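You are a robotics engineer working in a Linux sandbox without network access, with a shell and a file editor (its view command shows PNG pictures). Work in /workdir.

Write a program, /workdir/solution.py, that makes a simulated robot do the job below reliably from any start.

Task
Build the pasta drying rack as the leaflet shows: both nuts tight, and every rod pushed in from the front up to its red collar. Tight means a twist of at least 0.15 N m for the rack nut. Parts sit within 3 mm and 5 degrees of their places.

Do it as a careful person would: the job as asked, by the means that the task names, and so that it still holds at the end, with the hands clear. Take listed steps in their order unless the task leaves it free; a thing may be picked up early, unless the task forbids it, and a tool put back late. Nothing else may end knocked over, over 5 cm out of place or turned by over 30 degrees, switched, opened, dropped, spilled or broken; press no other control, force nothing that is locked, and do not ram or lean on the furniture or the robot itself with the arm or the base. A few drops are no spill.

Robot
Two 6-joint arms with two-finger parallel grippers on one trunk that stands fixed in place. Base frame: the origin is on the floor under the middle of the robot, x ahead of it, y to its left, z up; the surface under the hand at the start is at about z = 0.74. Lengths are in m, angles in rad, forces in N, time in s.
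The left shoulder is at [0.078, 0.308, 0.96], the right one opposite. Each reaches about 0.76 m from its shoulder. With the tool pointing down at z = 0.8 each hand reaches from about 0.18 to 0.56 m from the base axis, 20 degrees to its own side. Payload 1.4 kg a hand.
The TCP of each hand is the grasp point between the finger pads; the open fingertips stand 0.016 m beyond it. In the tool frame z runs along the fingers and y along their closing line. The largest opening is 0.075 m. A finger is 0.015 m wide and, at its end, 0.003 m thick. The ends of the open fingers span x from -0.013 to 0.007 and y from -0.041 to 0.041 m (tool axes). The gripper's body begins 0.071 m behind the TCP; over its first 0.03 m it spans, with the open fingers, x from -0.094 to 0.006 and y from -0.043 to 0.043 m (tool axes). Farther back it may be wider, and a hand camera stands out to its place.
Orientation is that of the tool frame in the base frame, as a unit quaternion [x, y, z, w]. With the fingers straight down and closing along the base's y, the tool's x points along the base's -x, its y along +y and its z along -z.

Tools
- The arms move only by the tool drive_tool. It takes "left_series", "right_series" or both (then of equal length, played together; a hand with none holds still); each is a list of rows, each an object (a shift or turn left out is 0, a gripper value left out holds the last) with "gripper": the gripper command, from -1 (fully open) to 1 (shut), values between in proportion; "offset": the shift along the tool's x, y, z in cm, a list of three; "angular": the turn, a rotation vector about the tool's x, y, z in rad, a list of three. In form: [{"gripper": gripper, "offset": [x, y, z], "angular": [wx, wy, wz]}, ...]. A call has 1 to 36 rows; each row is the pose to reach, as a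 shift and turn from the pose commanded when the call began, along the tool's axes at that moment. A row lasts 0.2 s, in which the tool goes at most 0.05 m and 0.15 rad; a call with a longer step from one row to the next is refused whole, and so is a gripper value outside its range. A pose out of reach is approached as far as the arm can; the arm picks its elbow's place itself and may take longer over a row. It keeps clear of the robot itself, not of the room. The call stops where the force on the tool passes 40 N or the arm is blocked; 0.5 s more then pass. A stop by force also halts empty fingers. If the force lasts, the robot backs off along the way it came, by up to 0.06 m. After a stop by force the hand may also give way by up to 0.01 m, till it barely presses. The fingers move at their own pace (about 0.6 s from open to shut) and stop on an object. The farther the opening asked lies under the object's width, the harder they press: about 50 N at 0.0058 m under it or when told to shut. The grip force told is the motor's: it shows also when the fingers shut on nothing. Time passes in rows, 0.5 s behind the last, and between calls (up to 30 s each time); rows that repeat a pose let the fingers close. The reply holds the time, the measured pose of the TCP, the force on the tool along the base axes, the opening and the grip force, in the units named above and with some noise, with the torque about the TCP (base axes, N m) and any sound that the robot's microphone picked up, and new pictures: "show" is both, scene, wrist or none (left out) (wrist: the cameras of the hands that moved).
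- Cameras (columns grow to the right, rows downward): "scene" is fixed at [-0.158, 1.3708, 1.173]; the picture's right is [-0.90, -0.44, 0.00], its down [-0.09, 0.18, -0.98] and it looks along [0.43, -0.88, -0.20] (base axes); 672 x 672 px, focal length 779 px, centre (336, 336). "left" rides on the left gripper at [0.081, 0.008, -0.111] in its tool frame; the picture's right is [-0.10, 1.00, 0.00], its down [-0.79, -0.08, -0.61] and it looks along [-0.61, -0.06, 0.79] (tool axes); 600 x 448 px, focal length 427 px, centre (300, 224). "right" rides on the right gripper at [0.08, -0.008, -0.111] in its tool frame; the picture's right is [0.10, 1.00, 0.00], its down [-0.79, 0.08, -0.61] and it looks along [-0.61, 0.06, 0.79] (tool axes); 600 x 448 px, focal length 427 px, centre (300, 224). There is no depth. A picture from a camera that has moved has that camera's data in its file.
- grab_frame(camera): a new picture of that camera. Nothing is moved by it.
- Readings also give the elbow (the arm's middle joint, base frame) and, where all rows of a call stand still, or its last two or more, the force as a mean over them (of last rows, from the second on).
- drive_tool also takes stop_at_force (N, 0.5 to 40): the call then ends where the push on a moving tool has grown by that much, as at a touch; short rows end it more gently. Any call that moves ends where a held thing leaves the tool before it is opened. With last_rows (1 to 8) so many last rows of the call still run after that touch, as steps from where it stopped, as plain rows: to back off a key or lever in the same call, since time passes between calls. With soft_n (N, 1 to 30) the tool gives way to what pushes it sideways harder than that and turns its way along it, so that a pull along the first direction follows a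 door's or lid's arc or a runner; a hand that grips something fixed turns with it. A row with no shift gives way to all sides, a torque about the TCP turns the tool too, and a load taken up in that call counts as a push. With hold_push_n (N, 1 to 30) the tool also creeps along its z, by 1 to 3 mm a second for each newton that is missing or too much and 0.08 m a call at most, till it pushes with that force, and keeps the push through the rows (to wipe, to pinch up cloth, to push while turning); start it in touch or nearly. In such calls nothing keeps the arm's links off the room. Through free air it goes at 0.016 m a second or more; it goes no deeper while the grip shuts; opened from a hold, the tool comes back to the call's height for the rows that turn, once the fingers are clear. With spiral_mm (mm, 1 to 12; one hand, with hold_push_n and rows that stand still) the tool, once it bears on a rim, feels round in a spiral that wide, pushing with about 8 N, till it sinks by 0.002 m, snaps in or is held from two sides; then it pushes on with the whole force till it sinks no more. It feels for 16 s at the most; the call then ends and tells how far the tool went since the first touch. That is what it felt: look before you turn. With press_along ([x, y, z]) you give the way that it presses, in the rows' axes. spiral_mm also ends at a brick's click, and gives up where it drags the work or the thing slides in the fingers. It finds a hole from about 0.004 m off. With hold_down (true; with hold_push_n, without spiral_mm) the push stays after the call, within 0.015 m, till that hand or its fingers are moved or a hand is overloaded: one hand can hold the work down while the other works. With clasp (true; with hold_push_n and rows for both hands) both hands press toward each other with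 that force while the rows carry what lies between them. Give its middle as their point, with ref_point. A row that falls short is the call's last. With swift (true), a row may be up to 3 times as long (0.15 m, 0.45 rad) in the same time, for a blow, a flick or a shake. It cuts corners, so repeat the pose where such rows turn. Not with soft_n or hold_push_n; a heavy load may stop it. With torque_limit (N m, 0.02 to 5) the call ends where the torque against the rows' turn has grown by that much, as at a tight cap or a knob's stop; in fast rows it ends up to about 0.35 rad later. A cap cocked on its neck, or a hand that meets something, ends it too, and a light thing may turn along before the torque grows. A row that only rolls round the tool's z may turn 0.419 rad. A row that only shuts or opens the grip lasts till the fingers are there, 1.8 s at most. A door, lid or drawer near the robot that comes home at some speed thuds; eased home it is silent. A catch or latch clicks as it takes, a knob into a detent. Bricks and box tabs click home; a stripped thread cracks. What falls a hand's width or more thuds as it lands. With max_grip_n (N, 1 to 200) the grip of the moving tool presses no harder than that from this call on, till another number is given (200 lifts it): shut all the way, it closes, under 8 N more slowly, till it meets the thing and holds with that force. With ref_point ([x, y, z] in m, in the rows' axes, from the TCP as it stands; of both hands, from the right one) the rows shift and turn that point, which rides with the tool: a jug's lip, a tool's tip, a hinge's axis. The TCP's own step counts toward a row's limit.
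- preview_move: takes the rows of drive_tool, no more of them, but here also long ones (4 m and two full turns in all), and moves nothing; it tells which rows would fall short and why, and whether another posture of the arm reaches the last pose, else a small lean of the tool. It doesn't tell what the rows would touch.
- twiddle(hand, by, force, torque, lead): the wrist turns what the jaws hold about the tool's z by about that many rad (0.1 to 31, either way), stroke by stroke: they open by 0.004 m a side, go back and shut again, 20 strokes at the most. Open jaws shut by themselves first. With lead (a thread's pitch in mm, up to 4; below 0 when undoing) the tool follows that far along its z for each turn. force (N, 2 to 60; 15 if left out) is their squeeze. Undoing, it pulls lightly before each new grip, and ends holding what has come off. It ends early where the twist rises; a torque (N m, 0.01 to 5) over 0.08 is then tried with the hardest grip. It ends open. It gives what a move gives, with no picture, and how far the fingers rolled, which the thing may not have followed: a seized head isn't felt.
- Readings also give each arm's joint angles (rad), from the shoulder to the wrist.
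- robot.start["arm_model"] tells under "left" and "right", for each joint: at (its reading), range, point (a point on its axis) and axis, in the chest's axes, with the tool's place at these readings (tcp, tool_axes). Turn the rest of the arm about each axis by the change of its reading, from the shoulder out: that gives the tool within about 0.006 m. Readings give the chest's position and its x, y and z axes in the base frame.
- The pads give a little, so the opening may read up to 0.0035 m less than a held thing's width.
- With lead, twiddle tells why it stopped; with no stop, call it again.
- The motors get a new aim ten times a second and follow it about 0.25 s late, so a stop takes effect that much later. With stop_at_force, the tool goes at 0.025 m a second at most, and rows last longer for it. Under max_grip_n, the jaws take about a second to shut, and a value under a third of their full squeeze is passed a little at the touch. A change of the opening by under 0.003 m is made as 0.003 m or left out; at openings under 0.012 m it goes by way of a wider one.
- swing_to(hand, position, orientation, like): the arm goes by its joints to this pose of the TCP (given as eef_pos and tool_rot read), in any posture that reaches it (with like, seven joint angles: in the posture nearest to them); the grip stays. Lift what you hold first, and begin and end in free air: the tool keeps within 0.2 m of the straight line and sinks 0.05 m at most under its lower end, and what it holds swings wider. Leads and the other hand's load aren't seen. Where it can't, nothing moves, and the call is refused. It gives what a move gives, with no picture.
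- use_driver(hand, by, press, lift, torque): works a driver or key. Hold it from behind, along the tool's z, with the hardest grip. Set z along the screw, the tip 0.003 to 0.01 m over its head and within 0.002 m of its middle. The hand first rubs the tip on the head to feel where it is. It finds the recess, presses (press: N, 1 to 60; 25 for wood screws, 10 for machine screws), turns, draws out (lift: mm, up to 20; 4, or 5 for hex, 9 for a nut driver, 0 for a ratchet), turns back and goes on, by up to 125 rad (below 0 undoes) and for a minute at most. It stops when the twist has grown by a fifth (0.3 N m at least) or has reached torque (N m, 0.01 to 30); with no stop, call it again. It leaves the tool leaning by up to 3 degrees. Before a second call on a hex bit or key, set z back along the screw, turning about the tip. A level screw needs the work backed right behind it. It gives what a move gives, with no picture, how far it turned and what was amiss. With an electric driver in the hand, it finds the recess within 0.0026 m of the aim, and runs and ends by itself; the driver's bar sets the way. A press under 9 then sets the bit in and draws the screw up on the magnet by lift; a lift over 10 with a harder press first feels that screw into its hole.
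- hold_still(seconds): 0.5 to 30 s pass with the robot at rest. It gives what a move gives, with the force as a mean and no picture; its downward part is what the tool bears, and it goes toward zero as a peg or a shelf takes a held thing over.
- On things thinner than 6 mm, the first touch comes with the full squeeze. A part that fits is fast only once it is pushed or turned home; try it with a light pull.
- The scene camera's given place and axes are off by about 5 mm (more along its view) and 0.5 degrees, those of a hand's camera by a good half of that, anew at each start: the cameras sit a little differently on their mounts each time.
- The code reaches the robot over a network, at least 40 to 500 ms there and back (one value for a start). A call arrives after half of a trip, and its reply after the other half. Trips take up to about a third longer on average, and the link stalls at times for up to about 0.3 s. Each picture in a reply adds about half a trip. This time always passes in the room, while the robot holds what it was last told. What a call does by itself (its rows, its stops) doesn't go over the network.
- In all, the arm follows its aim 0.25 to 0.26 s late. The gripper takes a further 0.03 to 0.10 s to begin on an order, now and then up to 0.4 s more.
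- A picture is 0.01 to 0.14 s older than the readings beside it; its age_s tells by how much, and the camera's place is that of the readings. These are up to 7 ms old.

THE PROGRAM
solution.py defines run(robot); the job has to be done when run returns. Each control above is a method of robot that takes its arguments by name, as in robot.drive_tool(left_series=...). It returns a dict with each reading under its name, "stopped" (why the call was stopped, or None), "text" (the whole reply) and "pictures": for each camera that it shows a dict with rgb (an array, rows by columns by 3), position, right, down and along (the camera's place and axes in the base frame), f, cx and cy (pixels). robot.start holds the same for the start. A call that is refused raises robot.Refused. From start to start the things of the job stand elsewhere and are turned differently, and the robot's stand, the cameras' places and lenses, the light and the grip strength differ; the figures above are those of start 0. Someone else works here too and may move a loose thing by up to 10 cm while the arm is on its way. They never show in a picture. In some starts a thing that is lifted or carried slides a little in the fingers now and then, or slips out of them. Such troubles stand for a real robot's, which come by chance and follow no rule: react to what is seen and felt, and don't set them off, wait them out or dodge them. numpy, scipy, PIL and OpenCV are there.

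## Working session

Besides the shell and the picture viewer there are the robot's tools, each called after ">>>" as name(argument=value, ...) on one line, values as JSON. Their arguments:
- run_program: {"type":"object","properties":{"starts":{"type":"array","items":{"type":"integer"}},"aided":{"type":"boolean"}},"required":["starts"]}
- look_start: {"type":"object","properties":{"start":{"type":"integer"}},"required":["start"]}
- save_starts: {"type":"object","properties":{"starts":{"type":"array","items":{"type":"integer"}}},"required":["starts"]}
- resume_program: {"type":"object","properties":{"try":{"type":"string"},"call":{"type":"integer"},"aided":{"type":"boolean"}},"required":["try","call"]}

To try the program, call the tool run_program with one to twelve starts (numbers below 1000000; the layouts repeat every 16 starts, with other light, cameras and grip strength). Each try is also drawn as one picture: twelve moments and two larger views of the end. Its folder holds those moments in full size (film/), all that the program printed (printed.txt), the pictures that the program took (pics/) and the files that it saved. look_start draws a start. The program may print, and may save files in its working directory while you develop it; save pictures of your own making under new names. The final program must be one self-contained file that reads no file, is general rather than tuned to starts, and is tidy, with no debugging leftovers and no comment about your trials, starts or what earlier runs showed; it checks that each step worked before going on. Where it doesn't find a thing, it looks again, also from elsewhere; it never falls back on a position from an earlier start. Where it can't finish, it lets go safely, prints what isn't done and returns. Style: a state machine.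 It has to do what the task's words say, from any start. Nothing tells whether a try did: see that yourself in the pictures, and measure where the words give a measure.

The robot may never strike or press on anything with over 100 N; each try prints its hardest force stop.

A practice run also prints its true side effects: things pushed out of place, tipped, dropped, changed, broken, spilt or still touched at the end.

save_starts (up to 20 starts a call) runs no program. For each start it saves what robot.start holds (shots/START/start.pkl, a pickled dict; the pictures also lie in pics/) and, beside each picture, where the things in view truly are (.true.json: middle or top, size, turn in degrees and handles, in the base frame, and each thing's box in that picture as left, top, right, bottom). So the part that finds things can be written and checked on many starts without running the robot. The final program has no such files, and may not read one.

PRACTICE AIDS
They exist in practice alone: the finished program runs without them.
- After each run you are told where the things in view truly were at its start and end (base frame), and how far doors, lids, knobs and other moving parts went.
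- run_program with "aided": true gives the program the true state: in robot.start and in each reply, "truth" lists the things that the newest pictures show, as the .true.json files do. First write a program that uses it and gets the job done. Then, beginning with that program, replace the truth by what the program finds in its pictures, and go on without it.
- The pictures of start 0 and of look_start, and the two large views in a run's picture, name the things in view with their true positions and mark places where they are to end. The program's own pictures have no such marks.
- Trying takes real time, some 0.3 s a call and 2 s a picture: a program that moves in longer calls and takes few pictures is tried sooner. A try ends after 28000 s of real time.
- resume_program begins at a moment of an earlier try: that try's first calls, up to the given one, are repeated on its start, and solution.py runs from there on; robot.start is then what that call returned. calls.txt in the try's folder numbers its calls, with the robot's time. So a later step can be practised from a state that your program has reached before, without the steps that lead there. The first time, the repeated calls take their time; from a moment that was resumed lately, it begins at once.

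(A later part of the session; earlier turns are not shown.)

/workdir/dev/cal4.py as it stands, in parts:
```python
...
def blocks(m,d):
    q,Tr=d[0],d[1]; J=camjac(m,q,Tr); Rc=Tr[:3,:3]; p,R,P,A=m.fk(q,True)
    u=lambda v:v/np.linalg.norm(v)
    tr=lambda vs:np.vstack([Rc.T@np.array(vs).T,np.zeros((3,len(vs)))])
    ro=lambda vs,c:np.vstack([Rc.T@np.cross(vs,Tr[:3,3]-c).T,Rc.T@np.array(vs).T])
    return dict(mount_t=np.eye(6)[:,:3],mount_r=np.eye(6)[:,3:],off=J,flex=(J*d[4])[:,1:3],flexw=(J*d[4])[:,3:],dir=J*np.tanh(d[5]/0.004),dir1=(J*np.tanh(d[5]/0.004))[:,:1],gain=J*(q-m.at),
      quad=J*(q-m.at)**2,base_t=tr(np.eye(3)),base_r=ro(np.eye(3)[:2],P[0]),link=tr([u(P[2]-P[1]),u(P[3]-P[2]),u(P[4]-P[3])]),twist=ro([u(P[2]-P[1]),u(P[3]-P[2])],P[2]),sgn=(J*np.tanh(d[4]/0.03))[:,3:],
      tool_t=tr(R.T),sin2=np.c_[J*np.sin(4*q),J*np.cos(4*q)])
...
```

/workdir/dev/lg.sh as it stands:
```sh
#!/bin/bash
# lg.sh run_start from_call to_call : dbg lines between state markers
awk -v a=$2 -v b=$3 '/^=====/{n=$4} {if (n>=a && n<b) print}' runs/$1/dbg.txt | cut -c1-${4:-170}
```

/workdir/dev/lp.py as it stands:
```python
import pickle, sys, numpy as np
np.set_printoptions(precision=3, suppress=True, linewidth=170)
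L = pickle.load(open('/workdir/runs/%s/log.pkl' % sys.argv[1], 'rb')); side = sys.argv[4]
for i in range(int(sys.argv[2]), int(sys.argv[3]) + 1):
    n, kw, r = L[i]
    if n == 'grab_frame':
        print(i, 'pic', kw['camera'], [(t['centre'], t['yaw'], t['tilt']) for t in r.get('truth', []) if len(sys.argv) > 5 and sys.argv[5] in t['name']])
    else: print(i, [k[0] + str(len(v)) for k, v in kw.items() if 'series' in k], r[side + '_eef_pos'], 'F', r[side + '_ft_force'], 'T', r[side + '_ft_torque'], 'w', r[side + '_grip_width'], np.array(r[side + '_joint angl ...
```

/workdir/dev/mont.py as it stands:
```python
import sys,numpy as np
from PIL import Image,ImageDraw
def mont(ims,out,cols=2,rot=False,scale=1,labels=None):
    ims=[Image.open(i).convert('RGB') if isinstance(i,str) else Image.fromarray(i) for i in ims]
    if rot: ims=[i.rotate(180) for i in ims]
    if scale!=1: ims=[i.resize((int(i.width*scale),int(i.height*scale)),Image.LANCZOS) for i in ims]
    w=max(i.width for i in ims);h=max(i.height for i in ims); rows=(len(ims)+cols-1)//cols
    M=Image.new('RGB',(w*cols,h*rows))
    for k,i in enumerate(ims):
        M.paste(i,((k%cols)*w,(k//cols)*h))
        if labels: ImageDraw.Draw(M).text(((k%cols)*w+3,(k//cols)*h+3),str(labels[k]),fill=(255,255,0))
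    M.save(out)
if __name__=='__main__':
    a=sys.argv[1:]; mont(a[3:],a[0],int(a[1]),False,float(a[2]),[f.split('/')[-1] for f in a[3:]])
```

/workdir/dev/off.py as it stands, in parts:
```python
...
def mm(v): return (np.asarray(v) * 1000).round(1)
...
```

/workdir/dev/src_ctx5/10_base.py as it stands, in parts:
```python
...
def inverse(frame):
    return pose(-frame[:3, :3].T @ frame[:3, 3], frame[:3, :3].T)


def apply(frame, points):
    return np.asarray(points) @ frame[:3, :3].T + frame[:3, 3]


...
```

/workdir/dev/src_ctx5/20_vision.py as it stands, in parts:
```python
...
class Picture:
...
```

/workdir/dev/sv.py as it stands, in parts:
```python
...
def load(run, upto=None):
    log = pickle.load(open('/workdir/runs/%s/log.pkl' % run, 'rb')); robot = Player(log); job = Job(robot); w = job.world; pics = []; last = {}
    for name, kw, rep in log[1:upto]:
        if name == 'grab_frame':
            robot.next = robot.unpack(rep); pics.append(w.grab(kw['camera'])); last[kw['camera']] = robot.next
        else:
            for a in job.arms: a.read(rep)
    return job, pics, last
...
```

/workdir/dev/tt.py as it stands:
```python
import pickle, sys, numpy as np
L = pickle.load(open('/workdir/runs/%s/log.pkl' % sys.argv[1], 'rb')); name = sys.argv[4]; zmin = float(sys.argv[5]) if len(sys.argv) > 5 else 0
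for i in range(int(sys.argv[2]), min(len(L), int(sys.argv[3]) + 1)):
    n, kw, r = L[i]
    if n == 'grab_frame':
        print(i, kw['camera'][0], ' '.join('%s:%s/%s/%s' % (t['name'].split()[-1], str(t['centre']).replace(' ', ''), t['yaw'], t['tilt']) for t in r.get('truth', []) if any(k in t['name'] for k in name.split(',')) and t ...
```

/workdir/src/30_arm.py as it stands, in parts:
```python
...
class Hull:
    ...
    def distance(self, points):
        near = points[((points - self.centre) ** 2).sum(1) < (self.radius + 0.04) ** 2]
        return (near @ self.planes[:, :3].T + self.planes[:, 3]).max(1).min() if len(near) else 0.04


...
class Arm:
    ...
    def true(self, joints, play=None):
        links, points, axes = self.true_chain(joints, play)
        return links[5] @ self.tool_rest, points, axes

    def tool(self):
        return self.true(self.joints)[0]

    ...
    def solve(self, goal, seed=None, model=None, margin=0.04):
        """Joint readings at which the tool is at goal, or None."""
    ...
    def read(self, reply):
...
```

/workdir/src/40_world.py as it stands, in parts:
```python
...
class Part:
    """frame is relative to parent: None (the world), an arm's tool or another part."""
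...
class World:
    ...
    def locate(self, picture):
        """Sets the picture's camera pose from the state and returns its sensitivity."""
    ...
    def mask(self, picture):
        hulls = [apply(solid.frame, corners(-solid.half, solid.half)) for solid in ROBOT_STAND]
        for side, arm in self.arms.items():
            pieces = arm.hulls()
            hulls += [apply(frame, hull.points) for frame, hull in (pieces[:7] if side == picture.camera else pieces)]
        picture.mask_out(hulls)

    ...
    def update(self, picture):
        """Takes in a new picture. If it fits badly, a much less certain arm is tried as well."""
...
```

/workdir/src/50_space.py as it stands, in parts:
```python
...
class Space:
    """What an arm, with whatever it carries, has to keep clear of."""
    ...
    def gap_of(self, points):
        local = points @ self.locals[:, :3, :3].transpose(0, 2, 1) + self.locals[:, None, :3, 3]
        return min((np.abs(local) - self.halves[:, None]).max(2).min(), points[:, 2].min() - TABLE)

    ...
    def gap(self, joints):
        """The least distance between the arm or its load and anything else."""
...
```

View /tmp/m.png

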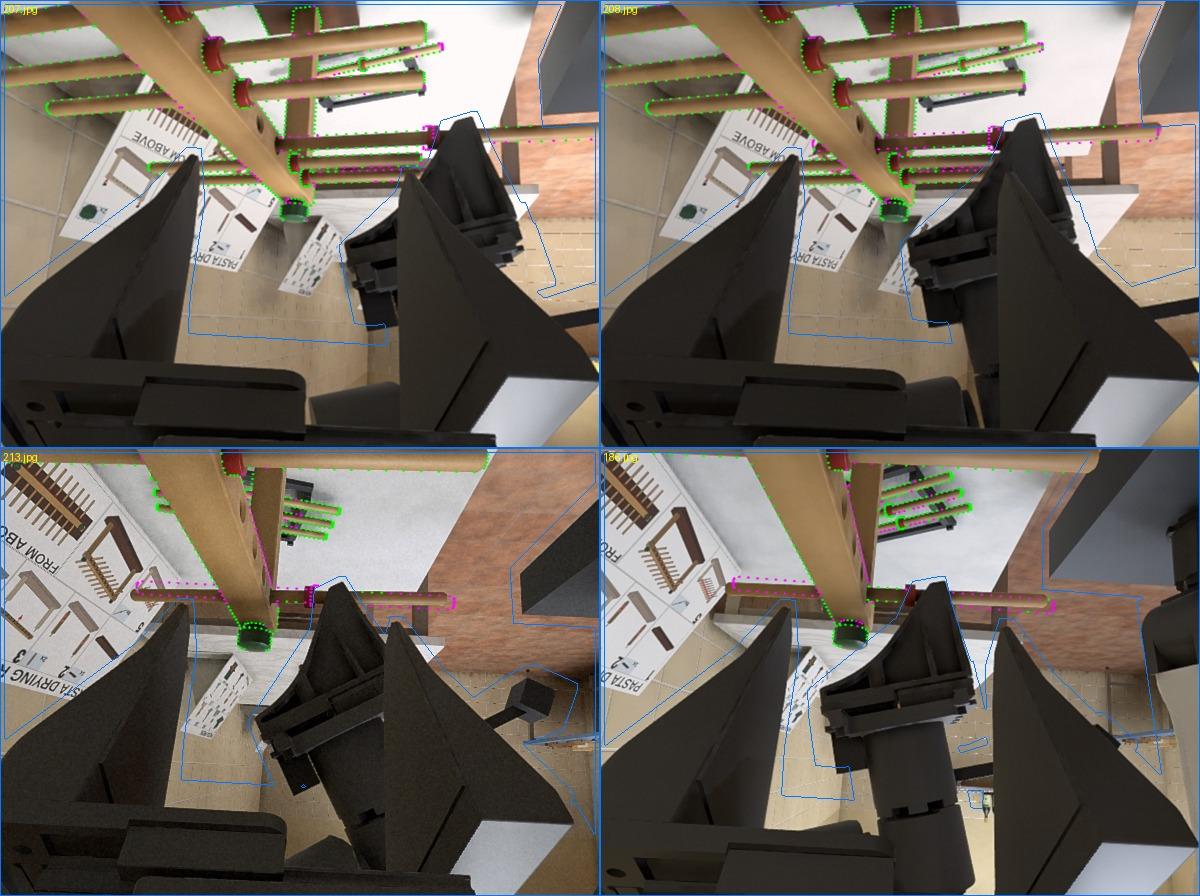

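```bash
cd /workdir; grep -n "=====\|!!!" runs/024_start52/dbg.txt | head -8; dev/lg.sh 024_start52 78 130 200 | head -40
```

```text
1:===== SURVEY call 0 t 0.0
20:===== SHIFT call 39 t 73.3
22:===== POST call 39 t 73.3
77:===== POST call 94 t 194.6
87:!!!!! SETBACK POST the post slipped out of the left hand call 105
88:===== RECOVER call 105 t 225.8
90:===== SEARCH call 106 t 225.8
124:===== POST call 139 t 321.5
===== POST call 94 t 194.6
pick post left cost 0.60 [  0.   0. 160.] 62.0
  pic 16 c97 left jump [-0.1  0.1 -0.2] [ 0.05  0.01 -0.  ] 0.1s post:32/37
confirm post 32 37
  pic 17 c99 left jump [-0.1  0.  -0.1] [ 0.05 -0.02 -0.  ] 0.1s post:33/38
confirm post 33 38
grasp post left width 25.5 miss [-0.   0.3  0.4]
  pic 18 c104 left jump [-0.  0. -0.] [-0. -0.  0.] 0.2s post:17/21
      held post est-true [ 0.4 -0.9  2.6] true [0.611, -0.082, 0.896] -113.0 1 inhand [140.8  -0.5  75.7] [-0.16 -0.31 -0.36]
   [call 105 drive_tool t=225.8] stopped=stopped in row 6 (left hand): the held thing left the tool; the commanded pose is now the measured one |  | []
!!!!! SETBACK POST the post slipped out of the left hand call 105
===== RECOVER call 105 t 225.8
  pic 19 c106 scene jump [-0.1  0.1  0.1] [ 0.   -0.01  0.  ] 0.2s base:47/56 beam:70/70 rest:63/86 post:68/94 nut:23/26,23/27 rod:71/99,36/59,41/59,55/59,35/59,80/99,88/98,89/97,91/97
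===== SEARCH call 106 t 225.8
  pic 20 c107 scene jump [-0.1  0.1  0.1] [ 0. -0.  0.] 0.2s base:48/56 beam:70/70 rest:63/86 post:66/94 nut:22/26,23/27 rod:72/99,37/59,41/59,56/59,37/59,78/99,88/98,89/97,92/97
watch right off 25.0 rise 35 0.05
  pic 21 c109 right jump [ 0.1 -0.1  0.2] [-0.05 -0.06 -0.07] 0.6s base:48/48 rest:62/98 post:26/34 rod:12/18,3/4,1/2,2/2
watch right off 12.5 rise 65 0
  pic 22 c111 right jump [-0.2  0.2  0.5] [ 0.04 -0.02  0.02] 0.2s base:35/35 beam:36/37 rest:19/21 nut:22/22 rod:63/67,64/69,22/24
watch left off 25.0 rise 50 0
  pic 23 c113 left jump [-0.2  0.1 -1.4] [ 0.29  0.14 -0.07] 0.2s base:40/46 rest:57/71 post:9/13 rod:18/20
watch right off 0.0 rise 65 0
  pic 24 c115 right jump [-0.  -0.2  0.1] [-0.08  0.02  0.05] 0.1s beam:63/63 nut:2/5
watch right off 0.0 rise 65 0
  pic 25 c117 right jump [-0.1 -0.   0.1] [-0.02 -0.    0.01] 0.1s beam:26/30 rod:69/71,68/70,16/16,21/21,58/60
watch left off 12.5 rise 65 0
  pic 26 c119 left jump [ 0.3 -0.2 -0.4] [-0.14 -0.08  0.01] 0.2s beam:69/81 post:7/15 nut:21/22 rod:5/5,16/16,23/24,13/13
watch right off 0.0 rise 50 0
  pic 27 c121 right jump [ 0.2 -0.1 -0.1] [-0.02 -0.06 -0.  ] 0.1s rod:34/35,33/33,39/39,41/41,37/37
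watch left off 12.5 rise 50 0
  pic 28 c123 left jump [ 0.1  0.1 -0.3] [ 0.03  0.   -0.05] 0.2s base:8/8 rest:7/7 post:11/12 rod:63/66,65/69,65/71,54/56
watch right off 0.0 rise 50 0.05
  pic 29 c125 right jump [ 0.2 -0.1  0. ] [-0.03 -0.04 -0.01] 0.1s base:49/56 rest:68/89 post:19/22 rod:25/26,16/16,14/14,5/11
watch right off -25.0 rise 65 0
  pic 30 c127 right jump [-0.6  0.   0.1] [-0.01  0.2   0.  ] 0.1s base:2/2 beam:13/16 nut:10/10 rod:20/21,37/39,23/23,17/17,29/29
watch left off 0.0 rise 65 0
  pic 31 c129 left jump [-0.1 -0.3 -0.1] [-0.07  0.09 -0.06] 0.1s beam:83/83
watch right off 0.0 rise 65 0
  pic 32 c131 right jump [ 0.2 -0.1 -0.1] [-0.05 -0.07 -0.07] 0.1s rod:92/95,78/81,29/31
watch left off 0.0 rise 65 0
```

```bash
cd /workdir; grep "=====\|!!!" runs/024_start55/dbg.txt | head -9; grep -n "stopped=" runs/024_start{49,55}/dbg.txt | cut -c1-250 | head
```

```text
===== SURVEY call 0 t 0.0
===== SHIFT call 39 t 75.0
===== POST call 39 t 75.0
===== POST call 86 t 180.1
===== BEAM call 167 t 325.0
!!!!! SETBACK BEAM the beam did not stay in its place call 217
===== RECOVER call 217 t 460.8
===== SEARCH call 218 t 460.8
===== BEAM call 247 t 561.9
runs/024_start49/dbg.txt:191:   [call 211 drive_tool t=495.9] stopped=stopped in row 1 (left hand): the force on the tool passed its limit at 40 N (the readings are from after the stop); the commanded pose is now the measured one |  | []
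```

```bash
cd /workdir; python3 dev/lp.py 024_start52 100 106 left post | cut -c1-200; python3 - <<'EOF'
import pickle
L = pickle.load(open('/workdir/runs/024_start52/log.pkl','rb'))
print(L[105][2]['text'][:900]); print([ (r['offset'], r.get('gripper')) for r in L[105][1]['left_series']][:8])
EOF
dev/lg.sh 024_start55 167 218 200 | cut -c1-200
```

```text
100 ['l6'] [0.6069, -0.0874, 0.9382] F [-7.1, 4.4, -0.5] T [-0.05, -0.06, 0.07] w 0.0604 [0.66  0.892 1.103 0.019 1.778 0.131] 
101 ['l2'] [0.608, -0.0866, 0.9349] F [-6.8, 3.7, -0.3] T [-0.09, -0.03, 0.01] w 0.0604 [0.656 0.899 1.098 0.023 1.772 0.124] 
102 ['l3'] [0.6079, -0.0866, 0.935] F [-2.8, 0.6, 1.1] T [0.02, 0.06, 0.08] w 0.0255 [0.656 0.902 1.089 0.035 1.772 0.124] 
103 ['l5'] [0.6063, -0.0885, 0.9634] F [-2.7, 2.3, -5.2] T [-0.06, -0.08, -0.01] w 0.0255 [0.66  0.887 0.997 0.148 1.772 0.124] 
104 pic left [([0.453, 0.207, 0.872], -85.0, 0), ([0.611, -0.082, 0.896], -113.0, 1), ([0.646, 0.0, 0.753], -113.0, 0)]
105 ['l21'] [0.5475, -0.1031, 1.0417] F [0.6, 1.0, 0.1] T [0.01, 0.0, 0.04] w 0.0 [0.808 0.721 1.016 0.278 2.049 0.068] stopped in row 6 (left hand): the held thing left the tool; the commanded pose i
106 pic scene [([0.453, 0.207, 0.872], -85.0, 0), ([0.545, -0.011, 0.781], -92.0, 89), ([0.646, 0.0, 0.753], -113.0, 0)]
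clock: 225.8
left_eef_pos: [0.5475, -0.1031, 1.0417]
left_tool_rot: [0.179, 0.811, -0.04, 0.555]
left_ft_force: [0.6, 1.0, 0.1]
left_ft_torque: [0.01, 0.0, 0.04]
left_grip_width: 0.0
left_finger_force: 41.7
left_joint angles: [0.808, 0.721, 0.0, 1.016, 0.278, 2.049, 0.068]
left_elbow: [0.194, 0.1599, 1.1581]
right_eef_pos: [0.2461, -0.4709, 0.9989]
right_tool_rot: [0.128, 0.988, -0.018, 0.085]
right_ft_force: [0.0, 0.3, -0.4]
right_ft_torque: [0.0, -0.02, -0.01]
right_grip_width: 0.0749
right_finger_force: 0.0
right_joint angles: [-0.71, -0.07, 0.0, 1.801, 1.25, 1.508, -0.447]
right_elbow: [0.0611, -0.301, 1.2229]
left joints allow a turn about the tool's z of: [2.094, -1.92]
chest position: [-0.0001, -0.0, 0.9599]
chest axes: [[1.0, 0.0, 0.0], [0.0, 1.0, 0.0], [0.0, 0.0, 1.0]]
stopped in row 6 (left hand): the held thing left the tool; the commanded pose is now the measured one
[([0.3327002753937158, -0.41053255546515677, -0.5372497294140216], None), ([-0.6594908597077787, -1.1864605735313254, -2.354869875266968], None), ([-2.025150252269814, -1.9763795113996063, -4.593734135423961], None), ([-3.4002680134234797, -2.646808684344601, -6.9785821404254875], None), ([-2.9869091388896374, -3.9124011194737034, -6.957037603408475], None), ([-2.5221437400337443, -4.770254627791487, -6.833609558947973], None), ([-2.0364124799785888, -5.763212714074914, -6.8351917742191795], None), ([-1.5397840155043196, -6.82792078915329, -6.952684335923909], None)]
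===== BEAM call 167 t 325.0
hand-over options 17 8 122 [3.28, 2.39, 2.6, 4.1, 3.24, 3.81, 3.95, 2.22]
hand-over options 17 8 72 [4.79, 3.42, 2.26, 2.84, 3.51, 3.47, 4.16, 4.11]
pick beam right cost 3.12 [40.  6. 15.] 26.42
  pic 34 c170 right jump [ 0.5 -0.1  0.1] [ 0.01 -0.09  0.02] 0.1s beam:55/62 rest:11/11
confirm beam 55 62
  pic 35 c172 right jump [ 0.1  0.1 -0. ] [0.01 0.   0.05] 0.1s beam:57/64 rest:23/30
confirm beam 57 64
grasp beam right width 29.8 miss [-3.7 -9.7 -3.3]
  pic 36 c177 right jump [ 0.2  0.  -0.1] [ 0.   -0.03  0.  ] 0.2s beam:33/40 rest:25/25
      held beam est-true [ 2.5 -1.7  1.3] true [0.613, -0.139, 0.786] -85.0 17 inhand [47.1  1.8  6.9] [-1.77  2.66  0.56]
  pic 37 c179 right jump [-0. -0.  0.] [ 0. -0. -0.] 0.4s beam:19/35
      held beam est-true [ 2.2 -3.  -0.6] true [0.264, -0.032, 0.988] -22.0 58 inhand [47.4  1.8  7. ] [-1.73  3.21  0.62]
  pic 38 c180 scene jump [-0.  0. -0.] [-0.   -0.01 -0.  ] 0.2s base:55/58 beam:3/48 rest:73/73 post:73/95,24/50 nut:25/29,22/26 rod:25/44,73/99,42/90,33/91,35/74,55/90,38/39,14/44,12/44
      held beam est-true [ 2.2 -3.1 -0.5] true [0.264, -0.032, 0.988] -22.0 58 inhand [47.3  1.8  6.9] [-1.7   3.23  0.61]
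  pic 39 c182 left jump [ 0.5  0.2 -0.1] [-0.04 -0.23 -0.01] 1.0s base:27/27 beam:27/82 rest:0/1 post:39/54 rod:6/17,0/13,32/53
      held beam est-true [-0.3 -2.3  0.9] true [0.264, -0.032, 0.987] -22.0 58 inhand [45.3  2.   7.9] [171.06   0.31 -50.33]
recovered beam [-1.5 -2.5  0.6] [0.51 0.82 1.4 ] 38 56
confirm beam 38 56
  pic 40 c184 left jump [ 0.5  1.  -0.1] [0.01 0.01 0.01] 0.8s base:19/19 beam:27/63 post:34/45 rod:0/3,20/27
      held beam est-true [-2.1 -5.1  1.4] true [0.264, -0.032, 0.987] -22.0 58 inhand [43.7  2.2  5. ] [171.7    0.69 -48.04]
confirm beam 27 63
grasp beam left width 24.2 miss [-1.2  8.2 -1.1]
  pic 41 c189 left jump [ 0.1 -0.  -0.1] [-0.03 -0.1  -0.05] 0.3s base:16/16 beam:34/38 rest:2/10 post:0/5 rod:7/10,22/28
      held beam est-true [-0.9 -2.   0.2] true [0.263, -0.032, 0.98] -22.0 42 inhand [ 1.8 -0.9 -0.4] [ 2.6   0.38 -0.1 ]
  pic 42 c193 left jump [0.3 0.3 0.1] [ 0.05 -0.    0.08] 0.3s beam:34/38 rod:3/3,35/37,24/28,31/35
      held beam est-true [-1.3 -0.1  0.9] true [0.379, -0.051, 1.025] -100.0 178 inhand [ 3.1 -0.9  0.5] [2.54 0.32 0.01]
  pic 43 c194 scene jump [-0.  0. -0.] [-0.   -0.01 -0.  ] 0.2s base:52/58 beam:3/34 rest:73/73 post:72/95,31/82 nut:24/29,21/26 rod:26/44,75/99,37/90,33/91,31/73,59/90,43/43,13/44,14/44
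      held beam est-true [-1.3 -0.2  0.9] true [0.379, -0.051, 1.025] -100.0 178 inhand [ 3.1 -0.8  0.6] [2.53 0.32 0.  ]
doubts [2.3 2.5]
  pic 44 c195 right jump [-0.1  0.1  0. ] [ 0.03 -0.05  0.01] 0.1s base:3/3 rod:80/82,74/77,80/84,73/77,59/62
      held beam est-true [-1.3 -0.1  1. ] true [0.379, -0.051, 1.025] -100.0 178 inhand [ 3.1 -0.8  0.6] [2.53 0.31 0.01]
doubts [6.  6.1]
doubts [6.  6.1]
  pic 45 c199 right jump [-0.1  0.   0. ] [-0.01 -0.01 -0.  ] 0.1s base:3/3 rod:80/82,74/77,79/84,73/76,59/62
      held beam est-true [-1.6  1.   0.7] true [0.378, -0.054, 1.012] -100.0 178 inhand [ 3.1 -0.8  0.6] [2.53 0.31 0.01]
line up beam 0.4
   feed left 42.3 force 0.0 [-1.3  4.3 -0.4]
   feed left 38.4 force 0.0 [ 0.8 -1.1  0.4]
   feed left 34.1 force 0.0 [-0.5  3.7  1.4]
   feed left 30.8 force 0.0 [0.5 0.3 0.9]
   feed left 27.2 force 0.0 [ 1.1 -0.3  0.6]
   feed left 23.5 force 0.0 [ 1.5 -2.3 -0.5]
   feed left 19.0 force 0.0 [-0.8 -0.4  2.3]
   feed left 13.6 force 0.0 [-1.3  2.6  0.5]
   feed left 8.3 force 0.0 [-0.2  2.2  0.6]
   feed left 3.4 force 0.0 [-0.1  1.6  0.3]
   feed left 0.6 force 0.0 [-0.1 -0.4 -0.1]
   feed left 1.0 force 0.0 [-0.7  1.   0.2]
   feed left -0.1 force 2.5 [0.3 1.2 2.5]
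  pic 46 c215 right jump [-0.1 -0.   0. ] [-0.01  0.01 -0.01] 0.1s base:2/2 rod:79/82,74/77,79/84,72/75,59/62
  pic 47 c216 left jump [ 0.1 -0.2 -0.3] [ 0.03 -0.02 -0.03] 0.5s base:9/9 beam:52/84 rest:31/31
  pic 48 c217 scene jump [-0.  0. -0.] [-0. -0. -0.] 0.2s base:54/58 beam:12/108 rest:73/73 post:60/86,31/68 nut:24/29,21/26 rod:24/44,74/99,39/90,32/91,32/74,53/90,43/43,13/44,14/44
released beam [ 64. 192.] [0.1 0.2 1.2] [ 0.08  0.05 -0.03]
!!!!! SETBACK BEAM the beam did not stay in its place call 217
===== RECOVER call 217 t 460.8
  pic 49 c218 scene jump [-0.   0.1 -0. ] [-0. -0. -0.] 0.2s base:54/58 rest:73/73 post:60/95,29/79 nut:24/29,21/26 rod:25/44,73/99,42/90,32/91,33/74,50/90,43/43,13/44,14/44
```

```bash
cd /workdir; python3 dev/tt.py 024_start55 215 260 beam,base | awk 'NR<5 || NR%3==0' | cut -c1-150; python3 dev/mont.py /tmp/m.png 3 0.8 runs/024_start55/fit/{034,036,037,039,043,048}.jpg; python3 dev/lp.py 024_start55 171 176 right | cut -c1-160; python3 dev/lp.py 024_start55 183 188 left | cut -c1-160
```

```text
215 r base:[0.377,-0.053,0.754]/-101.0/0 beam:[0.377,-0.053,0.97]/-101.0/180
216 l base:[0.377,-0.053,0.754]/-101.0/0 beam:[0.377,-0.053,0.97]/-101.0/180
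217 s base:[0.377,-0.053,0.754]/-101.0/0 beam:[0.377,-0.053,0.97]/-101.0/180
218 s base:[0.377,-0.053,0.754]/-101.0/0 beam:[0.377,-0.053,0.97]/-101.0/180
221 r base:[0.377,-0.053,0.754]/-101.0/0 beam:[0.377,-0.053,0.97]/-101.0/180
227 l base:[0.377,-0.053,0.754]/-101.0/0 beam:[0.377,-0.052,0.97]/-101.0/180
233 r base:[0.377,-0.053,0.754]/-101.0/0 beam:[0.377,-0.052,0.97]/-101.0/180
239 l base:[0.377,-0.053,0.754]/-101.0/0 beam:[0.377,-0.052,0.97]/-101.0/180
245 r base:[0.377,-0.053,0.754]/-101.0/0 beam:[0.371,-0.051,0.97]/-101.0/179
249 s base:[0.377,-0.053,0.754]/-101.0/0 beam:[0.371,-0.051,0.97]/-101.0/179
255 r base:[0.377,-0.053,0.754]/-101.0/0 beam:[0.166,-0.145,0.94]/-26.0/170
171 ['r4'] [0.5913, -0.1084, 0.7893] F [-6.2, -2.9, 0.8] T [0.02, 0.03, 0.04] w 0.0484 [ 0.377  0.983  1.187  0.565  1.421 -1.367] 
172 pic right []
173 ['r5'] [0.6, -0.1003, 0.7678] F [-11.9, -5.0, 1.6] T [-0.03, 0.04, 0.09] w 0.0484 [ 0.386  1.068  1.115  0.548  1.424 -1.36 ] 
174 ['r2'] [0.6001, -0.0994, 0.7648] F [-5.5, -2.0, 1.1] T [0.04, 0.05, 0.07] w 0.0484 [ 0.387  1.073  1.115  0.543  1.424 -1.358] 
175 ['r3'] [0.6067, -0.0957, 0.7723] F [-3.0, -1.8, 2.5] T [0.14, 0.1, 0.03] w 0.0298 [ 0.389  1.07   1.101  0.529  1.426 -1.347] 
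176 ['r5'] [0.6068, -0.0989, 0.8035] F [-0.2, 0.4, -5.1] T [0.07, -0.03, -0.05] w 0.0298 [ 0.384  1.026  1.051  0.634  1.426 -1.344] 
183 ['l5'] [0.2708, -0.0229, 1.0002] F [5.5, -2.6, 1.1] T [0.04, -0.05, -0.03] w 0.0601 [0.63  0.394 1.532 1.04  0.696 0.33 ] 
184 pic left []
185 ['l5'] [0.2608, -0.0421, 0.9873] F [0.7, -0.2, 3.0] T [-0.05, 0.03, -0.06] w 0.0601 [0.684 0.396 1.588 0.911 0.702 0.41 ] 
186 ['l3'] [0.2626, -0.0387, 0.9782] F [0.3, 0.4, 0.7] T [0.42, -0.22, -0.13] w 0.0242 [0.684 0.4   1.597 0.915 0.744 0.415] 
187 ['r3'] [0.2625, -0.0387, 0.9783] F [-0.6, 1.6, 0.4] T [0.09, -0.05, -0.06] w 0.0237 [0.684 0.4   1.597 0.913 0.744 0.415] 
188 ['r10'] [0.2624, -0.0388, 0.9782] F [0.5, -0.2, 0.3] T [0.03, -0.01, -0.02] w 0.0237 [0.684 0.4   1.597 0.913 0.742 0.415] 
```

View /tmp/m.png

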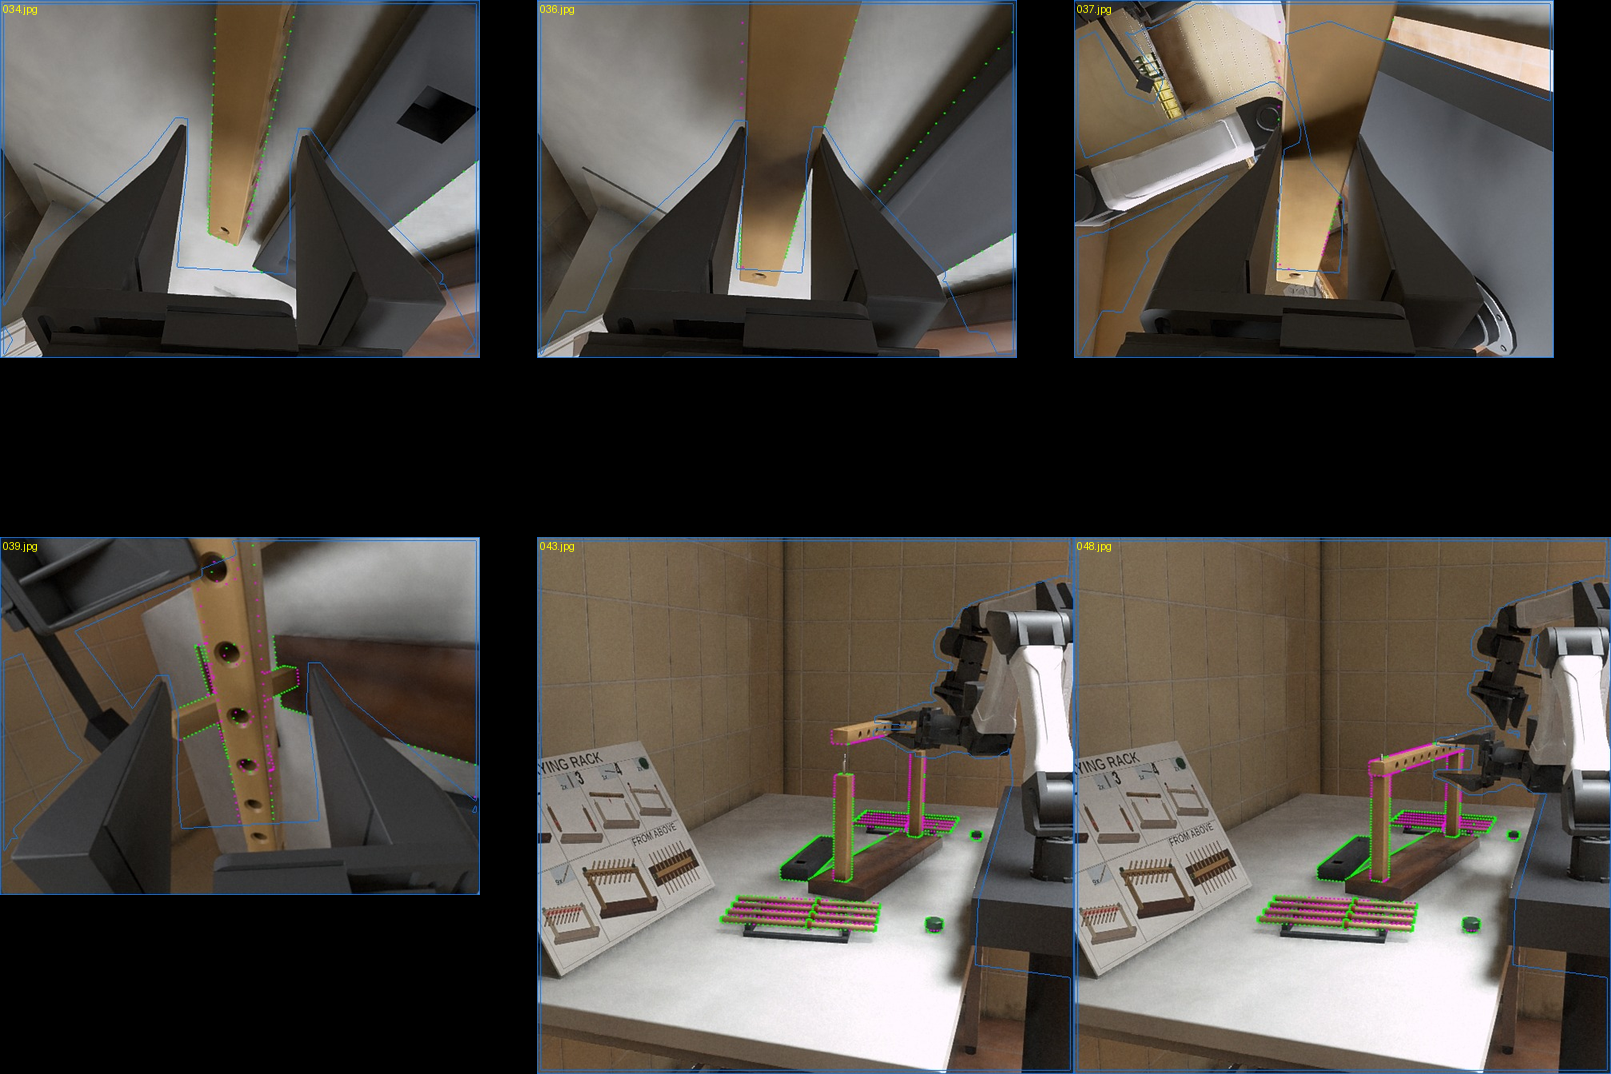

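```bash
cd /workdir; grep "=====\|!!!" runs/024_start60/dbg.txt | tail -22 | head -8; grep -A12 "===== ROD" runs/024_start60/dbg.txt | grep -v "pic\|held" | tail -42 | head -24 | cut -c1-150; echo; grep "=====\|!!!\|pick\|hand-over\|lay" runs/024_start61/dbg.txt | sed -n 9,30p | cut -c1-150;  grep "=====\|!!!\|pick\|hand-over\|lay" runs/024_start48/dbg.txt | sed -n 7,16p | cut -c1-150
```

```text
===== ROD call 599 t 1339.3
===== ROD call 655 t 1431.0
===== ROD call 703 t 1518.6
!!!!! SETBACK ROD the left arm finds no way to a pose call 704
===== RECOVER call 704 t 1529.9
===== ROD call 705 t 1529.9
!!!!! SETBACK ROD the left arm finds no way to a pose call 705
===== RECOVER call 705 t 1529.9
grasp rod right width 8.7 miss [ 1.7 -0.5 -0.1]
rod -0.152 right roll 0.0
--
===== ROD call 554 t 1254.9
confirm rod 77 82
confirm rod 78 84
grasp rod right width 8.7 miss [0.1 1.  0.5]
rod -0.11399999999999999 right roll 0.0
--
===== ROD call 599 t 1339.3
confirm rod 73 78
confirm rod 78 84
grasp rod right width 8.7 miss [ 2.2 -1.7  0.2]
rod -0.076 right roll 0.0
--
===== ROD call 655 t 1431.0
confirm rod 74 79
confirm rod 77 83
grasp rod right width 8.7 miss [ 0.4 -0.7  0.5]
rod -0.038 right roll 0.0
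--
===== ROD call 703 t 1518.6
!!!!! SETBACK ROD the left arm finds no way to a pose call 704
===== RECOVER call 704 t 1529.9

hand-over options 13 8 151 [4.26, 2.69, 2.72, 2.3, 4.99, 2.81, 2.79, 2.9]
hand-over options 10 8 148 [3.1, 4.46, 2.62, 3.34, 3.28, 4.2, 2.89, 4.45]
hand-over options 9 5 151 [4.1, 2.95, 2.29, 2.63, 3.87]
pick beam left cost 0.36 [40.  0.  8.] 15.0
===== NUT call 165 t 419.2
pick nut left cost 1.66 [-5.8  0.  19.8] 25.0
!!!!! SETBACK NUT the left arm finds no way to a pose call 167
===== RECOVER call 167 t 436.9
===== NUT call 168 t 436.9
pick nut left cost 1.82 [-5.8  0.  19.8] 25.0
!!!!! SETBACK NUT the left arm finds no way to a pose call 168
===== RECOVER call 168 t 436.9
===== NUT call 169 t 436.9
pick nut left cost 2.08 [-5.8  0.  19.8] 25.0
!!!!! SETBACK NUT the left arm finds no way to a pose call 169
===== RECOVER call 169 t 436.9
===== NUT call 170 t 436.9
pick nut left cost 2.39 [-6.7  0.  19. ] 32.0
!!!!! SETBACK NUT the left arm finds no way to a pose call 170
===== RECOVER call 170 t 436.9
===== NUT call 171 t 436.9
pick nut left cost 2.33 [-5.8  0.  19.8] 25.0
===== BEAM call 115 t 261.1
hand-over options 10 3 151 [2.57, 3.14, 2.16]
hand-over options 9 8 118 [3.11, 2.33, 2.37, 3.11, 3.14, 4.0, 2.32, 3.4]
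hand-over options 18 8 108 [2.74, 3.84, 2.04, 4.16, 2.93, 3.94, 3.0, 2.95]
hand-over options 17 8 111 [2.84, 4.25, 3.04, 2.53, 1.63, 4.37, 4.99, 3.21]
pick beam right cost 0.49 [40.  0.  7.] 0.0
!!!!! SETBACK BEAM the left arm finds no way to a pose call 129
===== RECOVER call 129 t 318.6
===== BEAM call 131 t 318.6
hand-over options 19 7 151 [3.36, 3.87, 3.81, 2.4, 3.09, 4.35, 3.12]
```

```bash
cd /workdir; cat > dev/lj.py <<'EOF'
"""offline: load a dumped job; robot calls raise Stop"""
exec(open('/workdir/dev/off.py').read())
import types, time
class Stop(Exception): pass
class Rec:
    Refused = KeyError; n = 0; clock = 0
    def __setstate__(s, d): s.__dict__.update(d)
    def drive_tool(s, **k): raise Stop('drive')
    def grab_frame(s, **k): raise Stop('grab')
def dump_job(*a): pass
def load(run, call):
    m = types.ModuleType('_solns'); m.__dict__.update(globals()); sys.modules['_solns'] = m
    job = pickle.load(open('/workdir/runs/%s/c%d.job' % (run, call), 'rb'))
    for side, arm in job.world.arms.items(): arm.errors = job.world.state[job.world.blocks[side]]
    for p in job.world.parts: q = Part(p.kind, p.block); p.shapes, p.solids, p.cloud = q.shapes, q.solids, q.cloud
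    return job
_logs = {}
def logged(run, call, job):
    """the picture of that call, located by the job's state"""
    if run not in _logs: _logs.clear(); _logs[run] = pickle.load(open('/workdir/runs/%s/log.pkl' % run, 'rb'))
    n, kw, r = _logs[run][call]
    if n != 'grab_frame': return None
    c = kw['camera']; d = dict(r['pictures'][c]); d['rgb'] = cv2.imdecode(d['rgb'], 1); w = job.world
    p = Picture(c, d, w.casts[c]); arm = w.arms.get(c)
    if arm: p.posture = arm.solve(p.told @ inverse(arm.seat), arm.joints, arm.nominal, margin=-0.5), arm.play
    w.locate(p); w.mask(p); p.truth = r.get('truth'); return p
def gaps(space, joints):
    hulls = space.arm.hulls(joints, space.opening); out = {}
    out['pts'] = space.gap_of(np.vstack([apply(frame, hull.points) for frame, hull in hulls[:8] + hulls[9:]]))
    out['cloud'] = [hull.distance(apply(inverse(frame), space.cloud)) for frame, hull in hulls]
    out['partner'] = [hull.distance(apply(inverse(frame), space.partner_cloud)) - 0.01 for frame, hull in hulls]
    out['self'] = hulls[8][1].distance(apply(inverse(hulls[8][0]) @ hulls[-1][0], hulls[-1][1].points))
    return {k: mm(v).tolist() for k, v in out.items()}
EOF
cat > /tmp/t.py <<'EOF'
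exec(open('/workdir/dev/lj.py').read())
_route = Space.route
def route(self, end):
    t = time.time(); r = _route(self, end)
    print('route', self.arm.side, 'start', self.arm.joints, mm(self.gap(self.arm.joints)), 'end', end, mm(self.gap(end)), r and len(r), '%.1fs' % (time.time() - t))
    if r is None: print(gaps(self, self.arm.joints)); print(gaps(self, end)); print(self.arm.tool()[:3,3], self.arm.true(end)[0][:3,3])
    return r
Space.route = route
for run, call, f in (('024_start60', 705, 'fit_rod'), ('024_start61', 168, 'fit_nut')):
    job = load(run, call)
    try: getattr(job, f)()
    except (Stop, Setback) as e: print(run, repr(e))
EOF
python3 /tmp/t.py
```

```text
route left start [-0.0974 -0.5515  2.2021  1.0268  0.7325 -0.9832] 30.0 end [1.1135 0.8909 1.3348 0.3966 2.1094 0.8179] -4.4 None 0.0s
{'pts': 54.0, 'cloud': [40.0, 40.0, 40.0, 40.0, 67.2, 40.0, 40.0, 40.0, 40.0, 40.0, 40.0, 40.0, 40.0], 'partner': [30.0, 30.0, 30.0, 30.0, 30.0, 30.0, 30.0, 30.0, 30.0, 30.0, 30.0, 30.0, 30.0], 'self': 87.8}
{'pts': -3.3, 'cloud': [29.5, 32.5, 45.0, 10.1, -4.4, -3.7, 10.1, 31.0, 83.4, 31.2, 25.1, 40.0, 32.7], 'partner': [30.0, 30.0, 30.0, 30.0, 30.0, 30.0, 30.0, 30.0, 30.0, 30.0, 30.0, 30.0, 30.0], 'self': 40.0}
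[0.2767 0.2248 1.0214] [ 0.3625 -0.1548  0.8015]
route left start [-0.0974 -0.5515  2.2021  1.0268  0.7325 -0.9832] 30.0 end [1.1135 0.8909 1.3348 0.3966 2.1094 0.8179] -4.4 None 0.0s
{'pts': 54.0, 'cloud': [40.0, 40.0, 40.0, 40.0, 67.2, 40.0, 40.0, 40.0, 40.0, 40.0, 40.0, 40.0, 40.0], 'partner': [30.0, 30.0, 30.0, 30.0, 30.0, 30.0, 30.0, 30.0, 30.0, 30.0, 30.0, 30.0, 30.0], 'self': 87.8}
{'pts': -3.3, 'cloud': [29.5, 32.5, 45.0, 10.1, -4.4, -3.7, 10.1, 31.0, 83.4, 31.2, 25.1, 40.0, 32.7], 'partner': [30.0, 30.0, 30.0, 30.0, 30.0, 30.0, 30.0, 30.0, 30.0, 30.0, 30.0, 30.0, 30.0], 'self': 40.0}
[0.2767 0.2248 1.0214] [ 0.3625 -0.1548  0.8015]
024_start60 Setback('the left arm finds no way to a pose')
route left start [-0.7093 -0.0529  1.7938  1.2517  1.5042 -0.445 ] 30.0 end [ 0.3807 -0.1048  2.673   0.6436  1.9832  1.7975] -5.7 None 0.0s
{'pts': 118.7, 'cloud': [40.0, 40.0, 40.0, 40.0, 40.0, 40.0, 40.0, 40.0, 40.0, 40.0, 40.0, 40.0, 40.0], 'partner': [30.0, 30.0, 30.0, 30.0, 30.0, 30.0, 30.0, 30.0, 30.0, 30.0, 30.0, 30.0, 30.0], 'self': 82.7}
{'pts': -5.7, 'cloud': [33.0, 47.3, 49.6, 20.6, 0.6, -2.5, 12.2, 40.0, 40.0, 40.0, 40.0, 32.4, 12.2], 'partner': [30.0, 30.0, 30.0, 30.0, 30.0, 30.0, 30.0, 30.0, 30.0, 30.0, 30.0, 30.0, 30.0], 'self': 40.0}
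[0.2439 0.4768 0.9956] [0.2278 0.2757 0.8052]
route left start [-0.7093 -0.0529  1.7938  1.2517  1.5042 -0.445 ] 30.0 end [ 0.3807 -0.1048  2.673   0.6436  1.9832  1.7975] -5.7 None 0.0s
{'pts': 118.7, 'cloud': [40.0, 40.0, 40.0, 40.0, 40.0, 40.0, 40.0, 40.0, 40.0, 40.0, 40.0, 40.0, 40.0], 'partner': [30.0, 30.0, 30.0, 30.0, 30.0, 30.0, 30.0, 30.0, 30.0, 30.0, 30.0, 30.0, 30.0], 'self': 82.7}
{'pts': -5.7, 'cloud': [33.0, 47.3, 49.6, 20.6, 0.6, -2.5, 12.2, 40.0, 40.0, 40.0, 40.0, 32.4, 12.2], 'partner': [30.0, 30.0, 30.0, 30.0, 30.0, 30.0, 30.0, 30.0, 30.0, 30.0, 30.0, 30.0, 30.0], 'self': 40.0}
[0.2439 0.4768 0.9956] [0.2278 0.2757 0.8052]
024_start61 Setback('the left arm finds no way to a pose')
```

```bash
cd /workdir; ls; ls src dev; wc src/*
```

```text
__pycache__
dev
pics
runs
shots
solution.py
src
start0
dev:
an1.py
an2.py
an3.py
an4.py
an5.py
an6.py
an7.py
an8.py
an9.py
build.sh
c0.pkl
c3.pkl
cal1.py
cal2.py
cal3.py
cal4.py
devwrap.py
dist.py
e1.py
e2.py
e3.py
e4.py
ed.py
fing1.py
fing2.py
fing3.py
hooks.py
ik1.py
ik2.py
kin.py
lg.sh
lj.py
lp.py
mont.py
o3.txt
off.py
ov.py
pl1.py
pl2.py
pl3.py
pl4.py
pl5.py
rect.py
rep.py
src_ctx3
src_ctx4
src_ctx5
sv.py
tri.py
tt.py
vis.py
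x1.py
x10.py
x11.py
x12.py
x2.py
x3.py
x4.py
x5.py
x6.py
x7.py
x8.py
x9.py
xl.py
xlib.py

src:
10_base.py
20_vision.py
30_arm.py
40_world.py
50_space.py
60_skills.py
70_job.py
   151    588   4393 src/10_base.py
   236   1487  12207 src/20_vision.py
   303   1947  17397 src/30_arm.py
   311   1775  16554 src/40_world.py
   162    979   8826 src/50_space.py
   509   3274  27912 src/60_skills.py
   529   3233  28620 src/70_job.py
  2201  13283 115909 total
```

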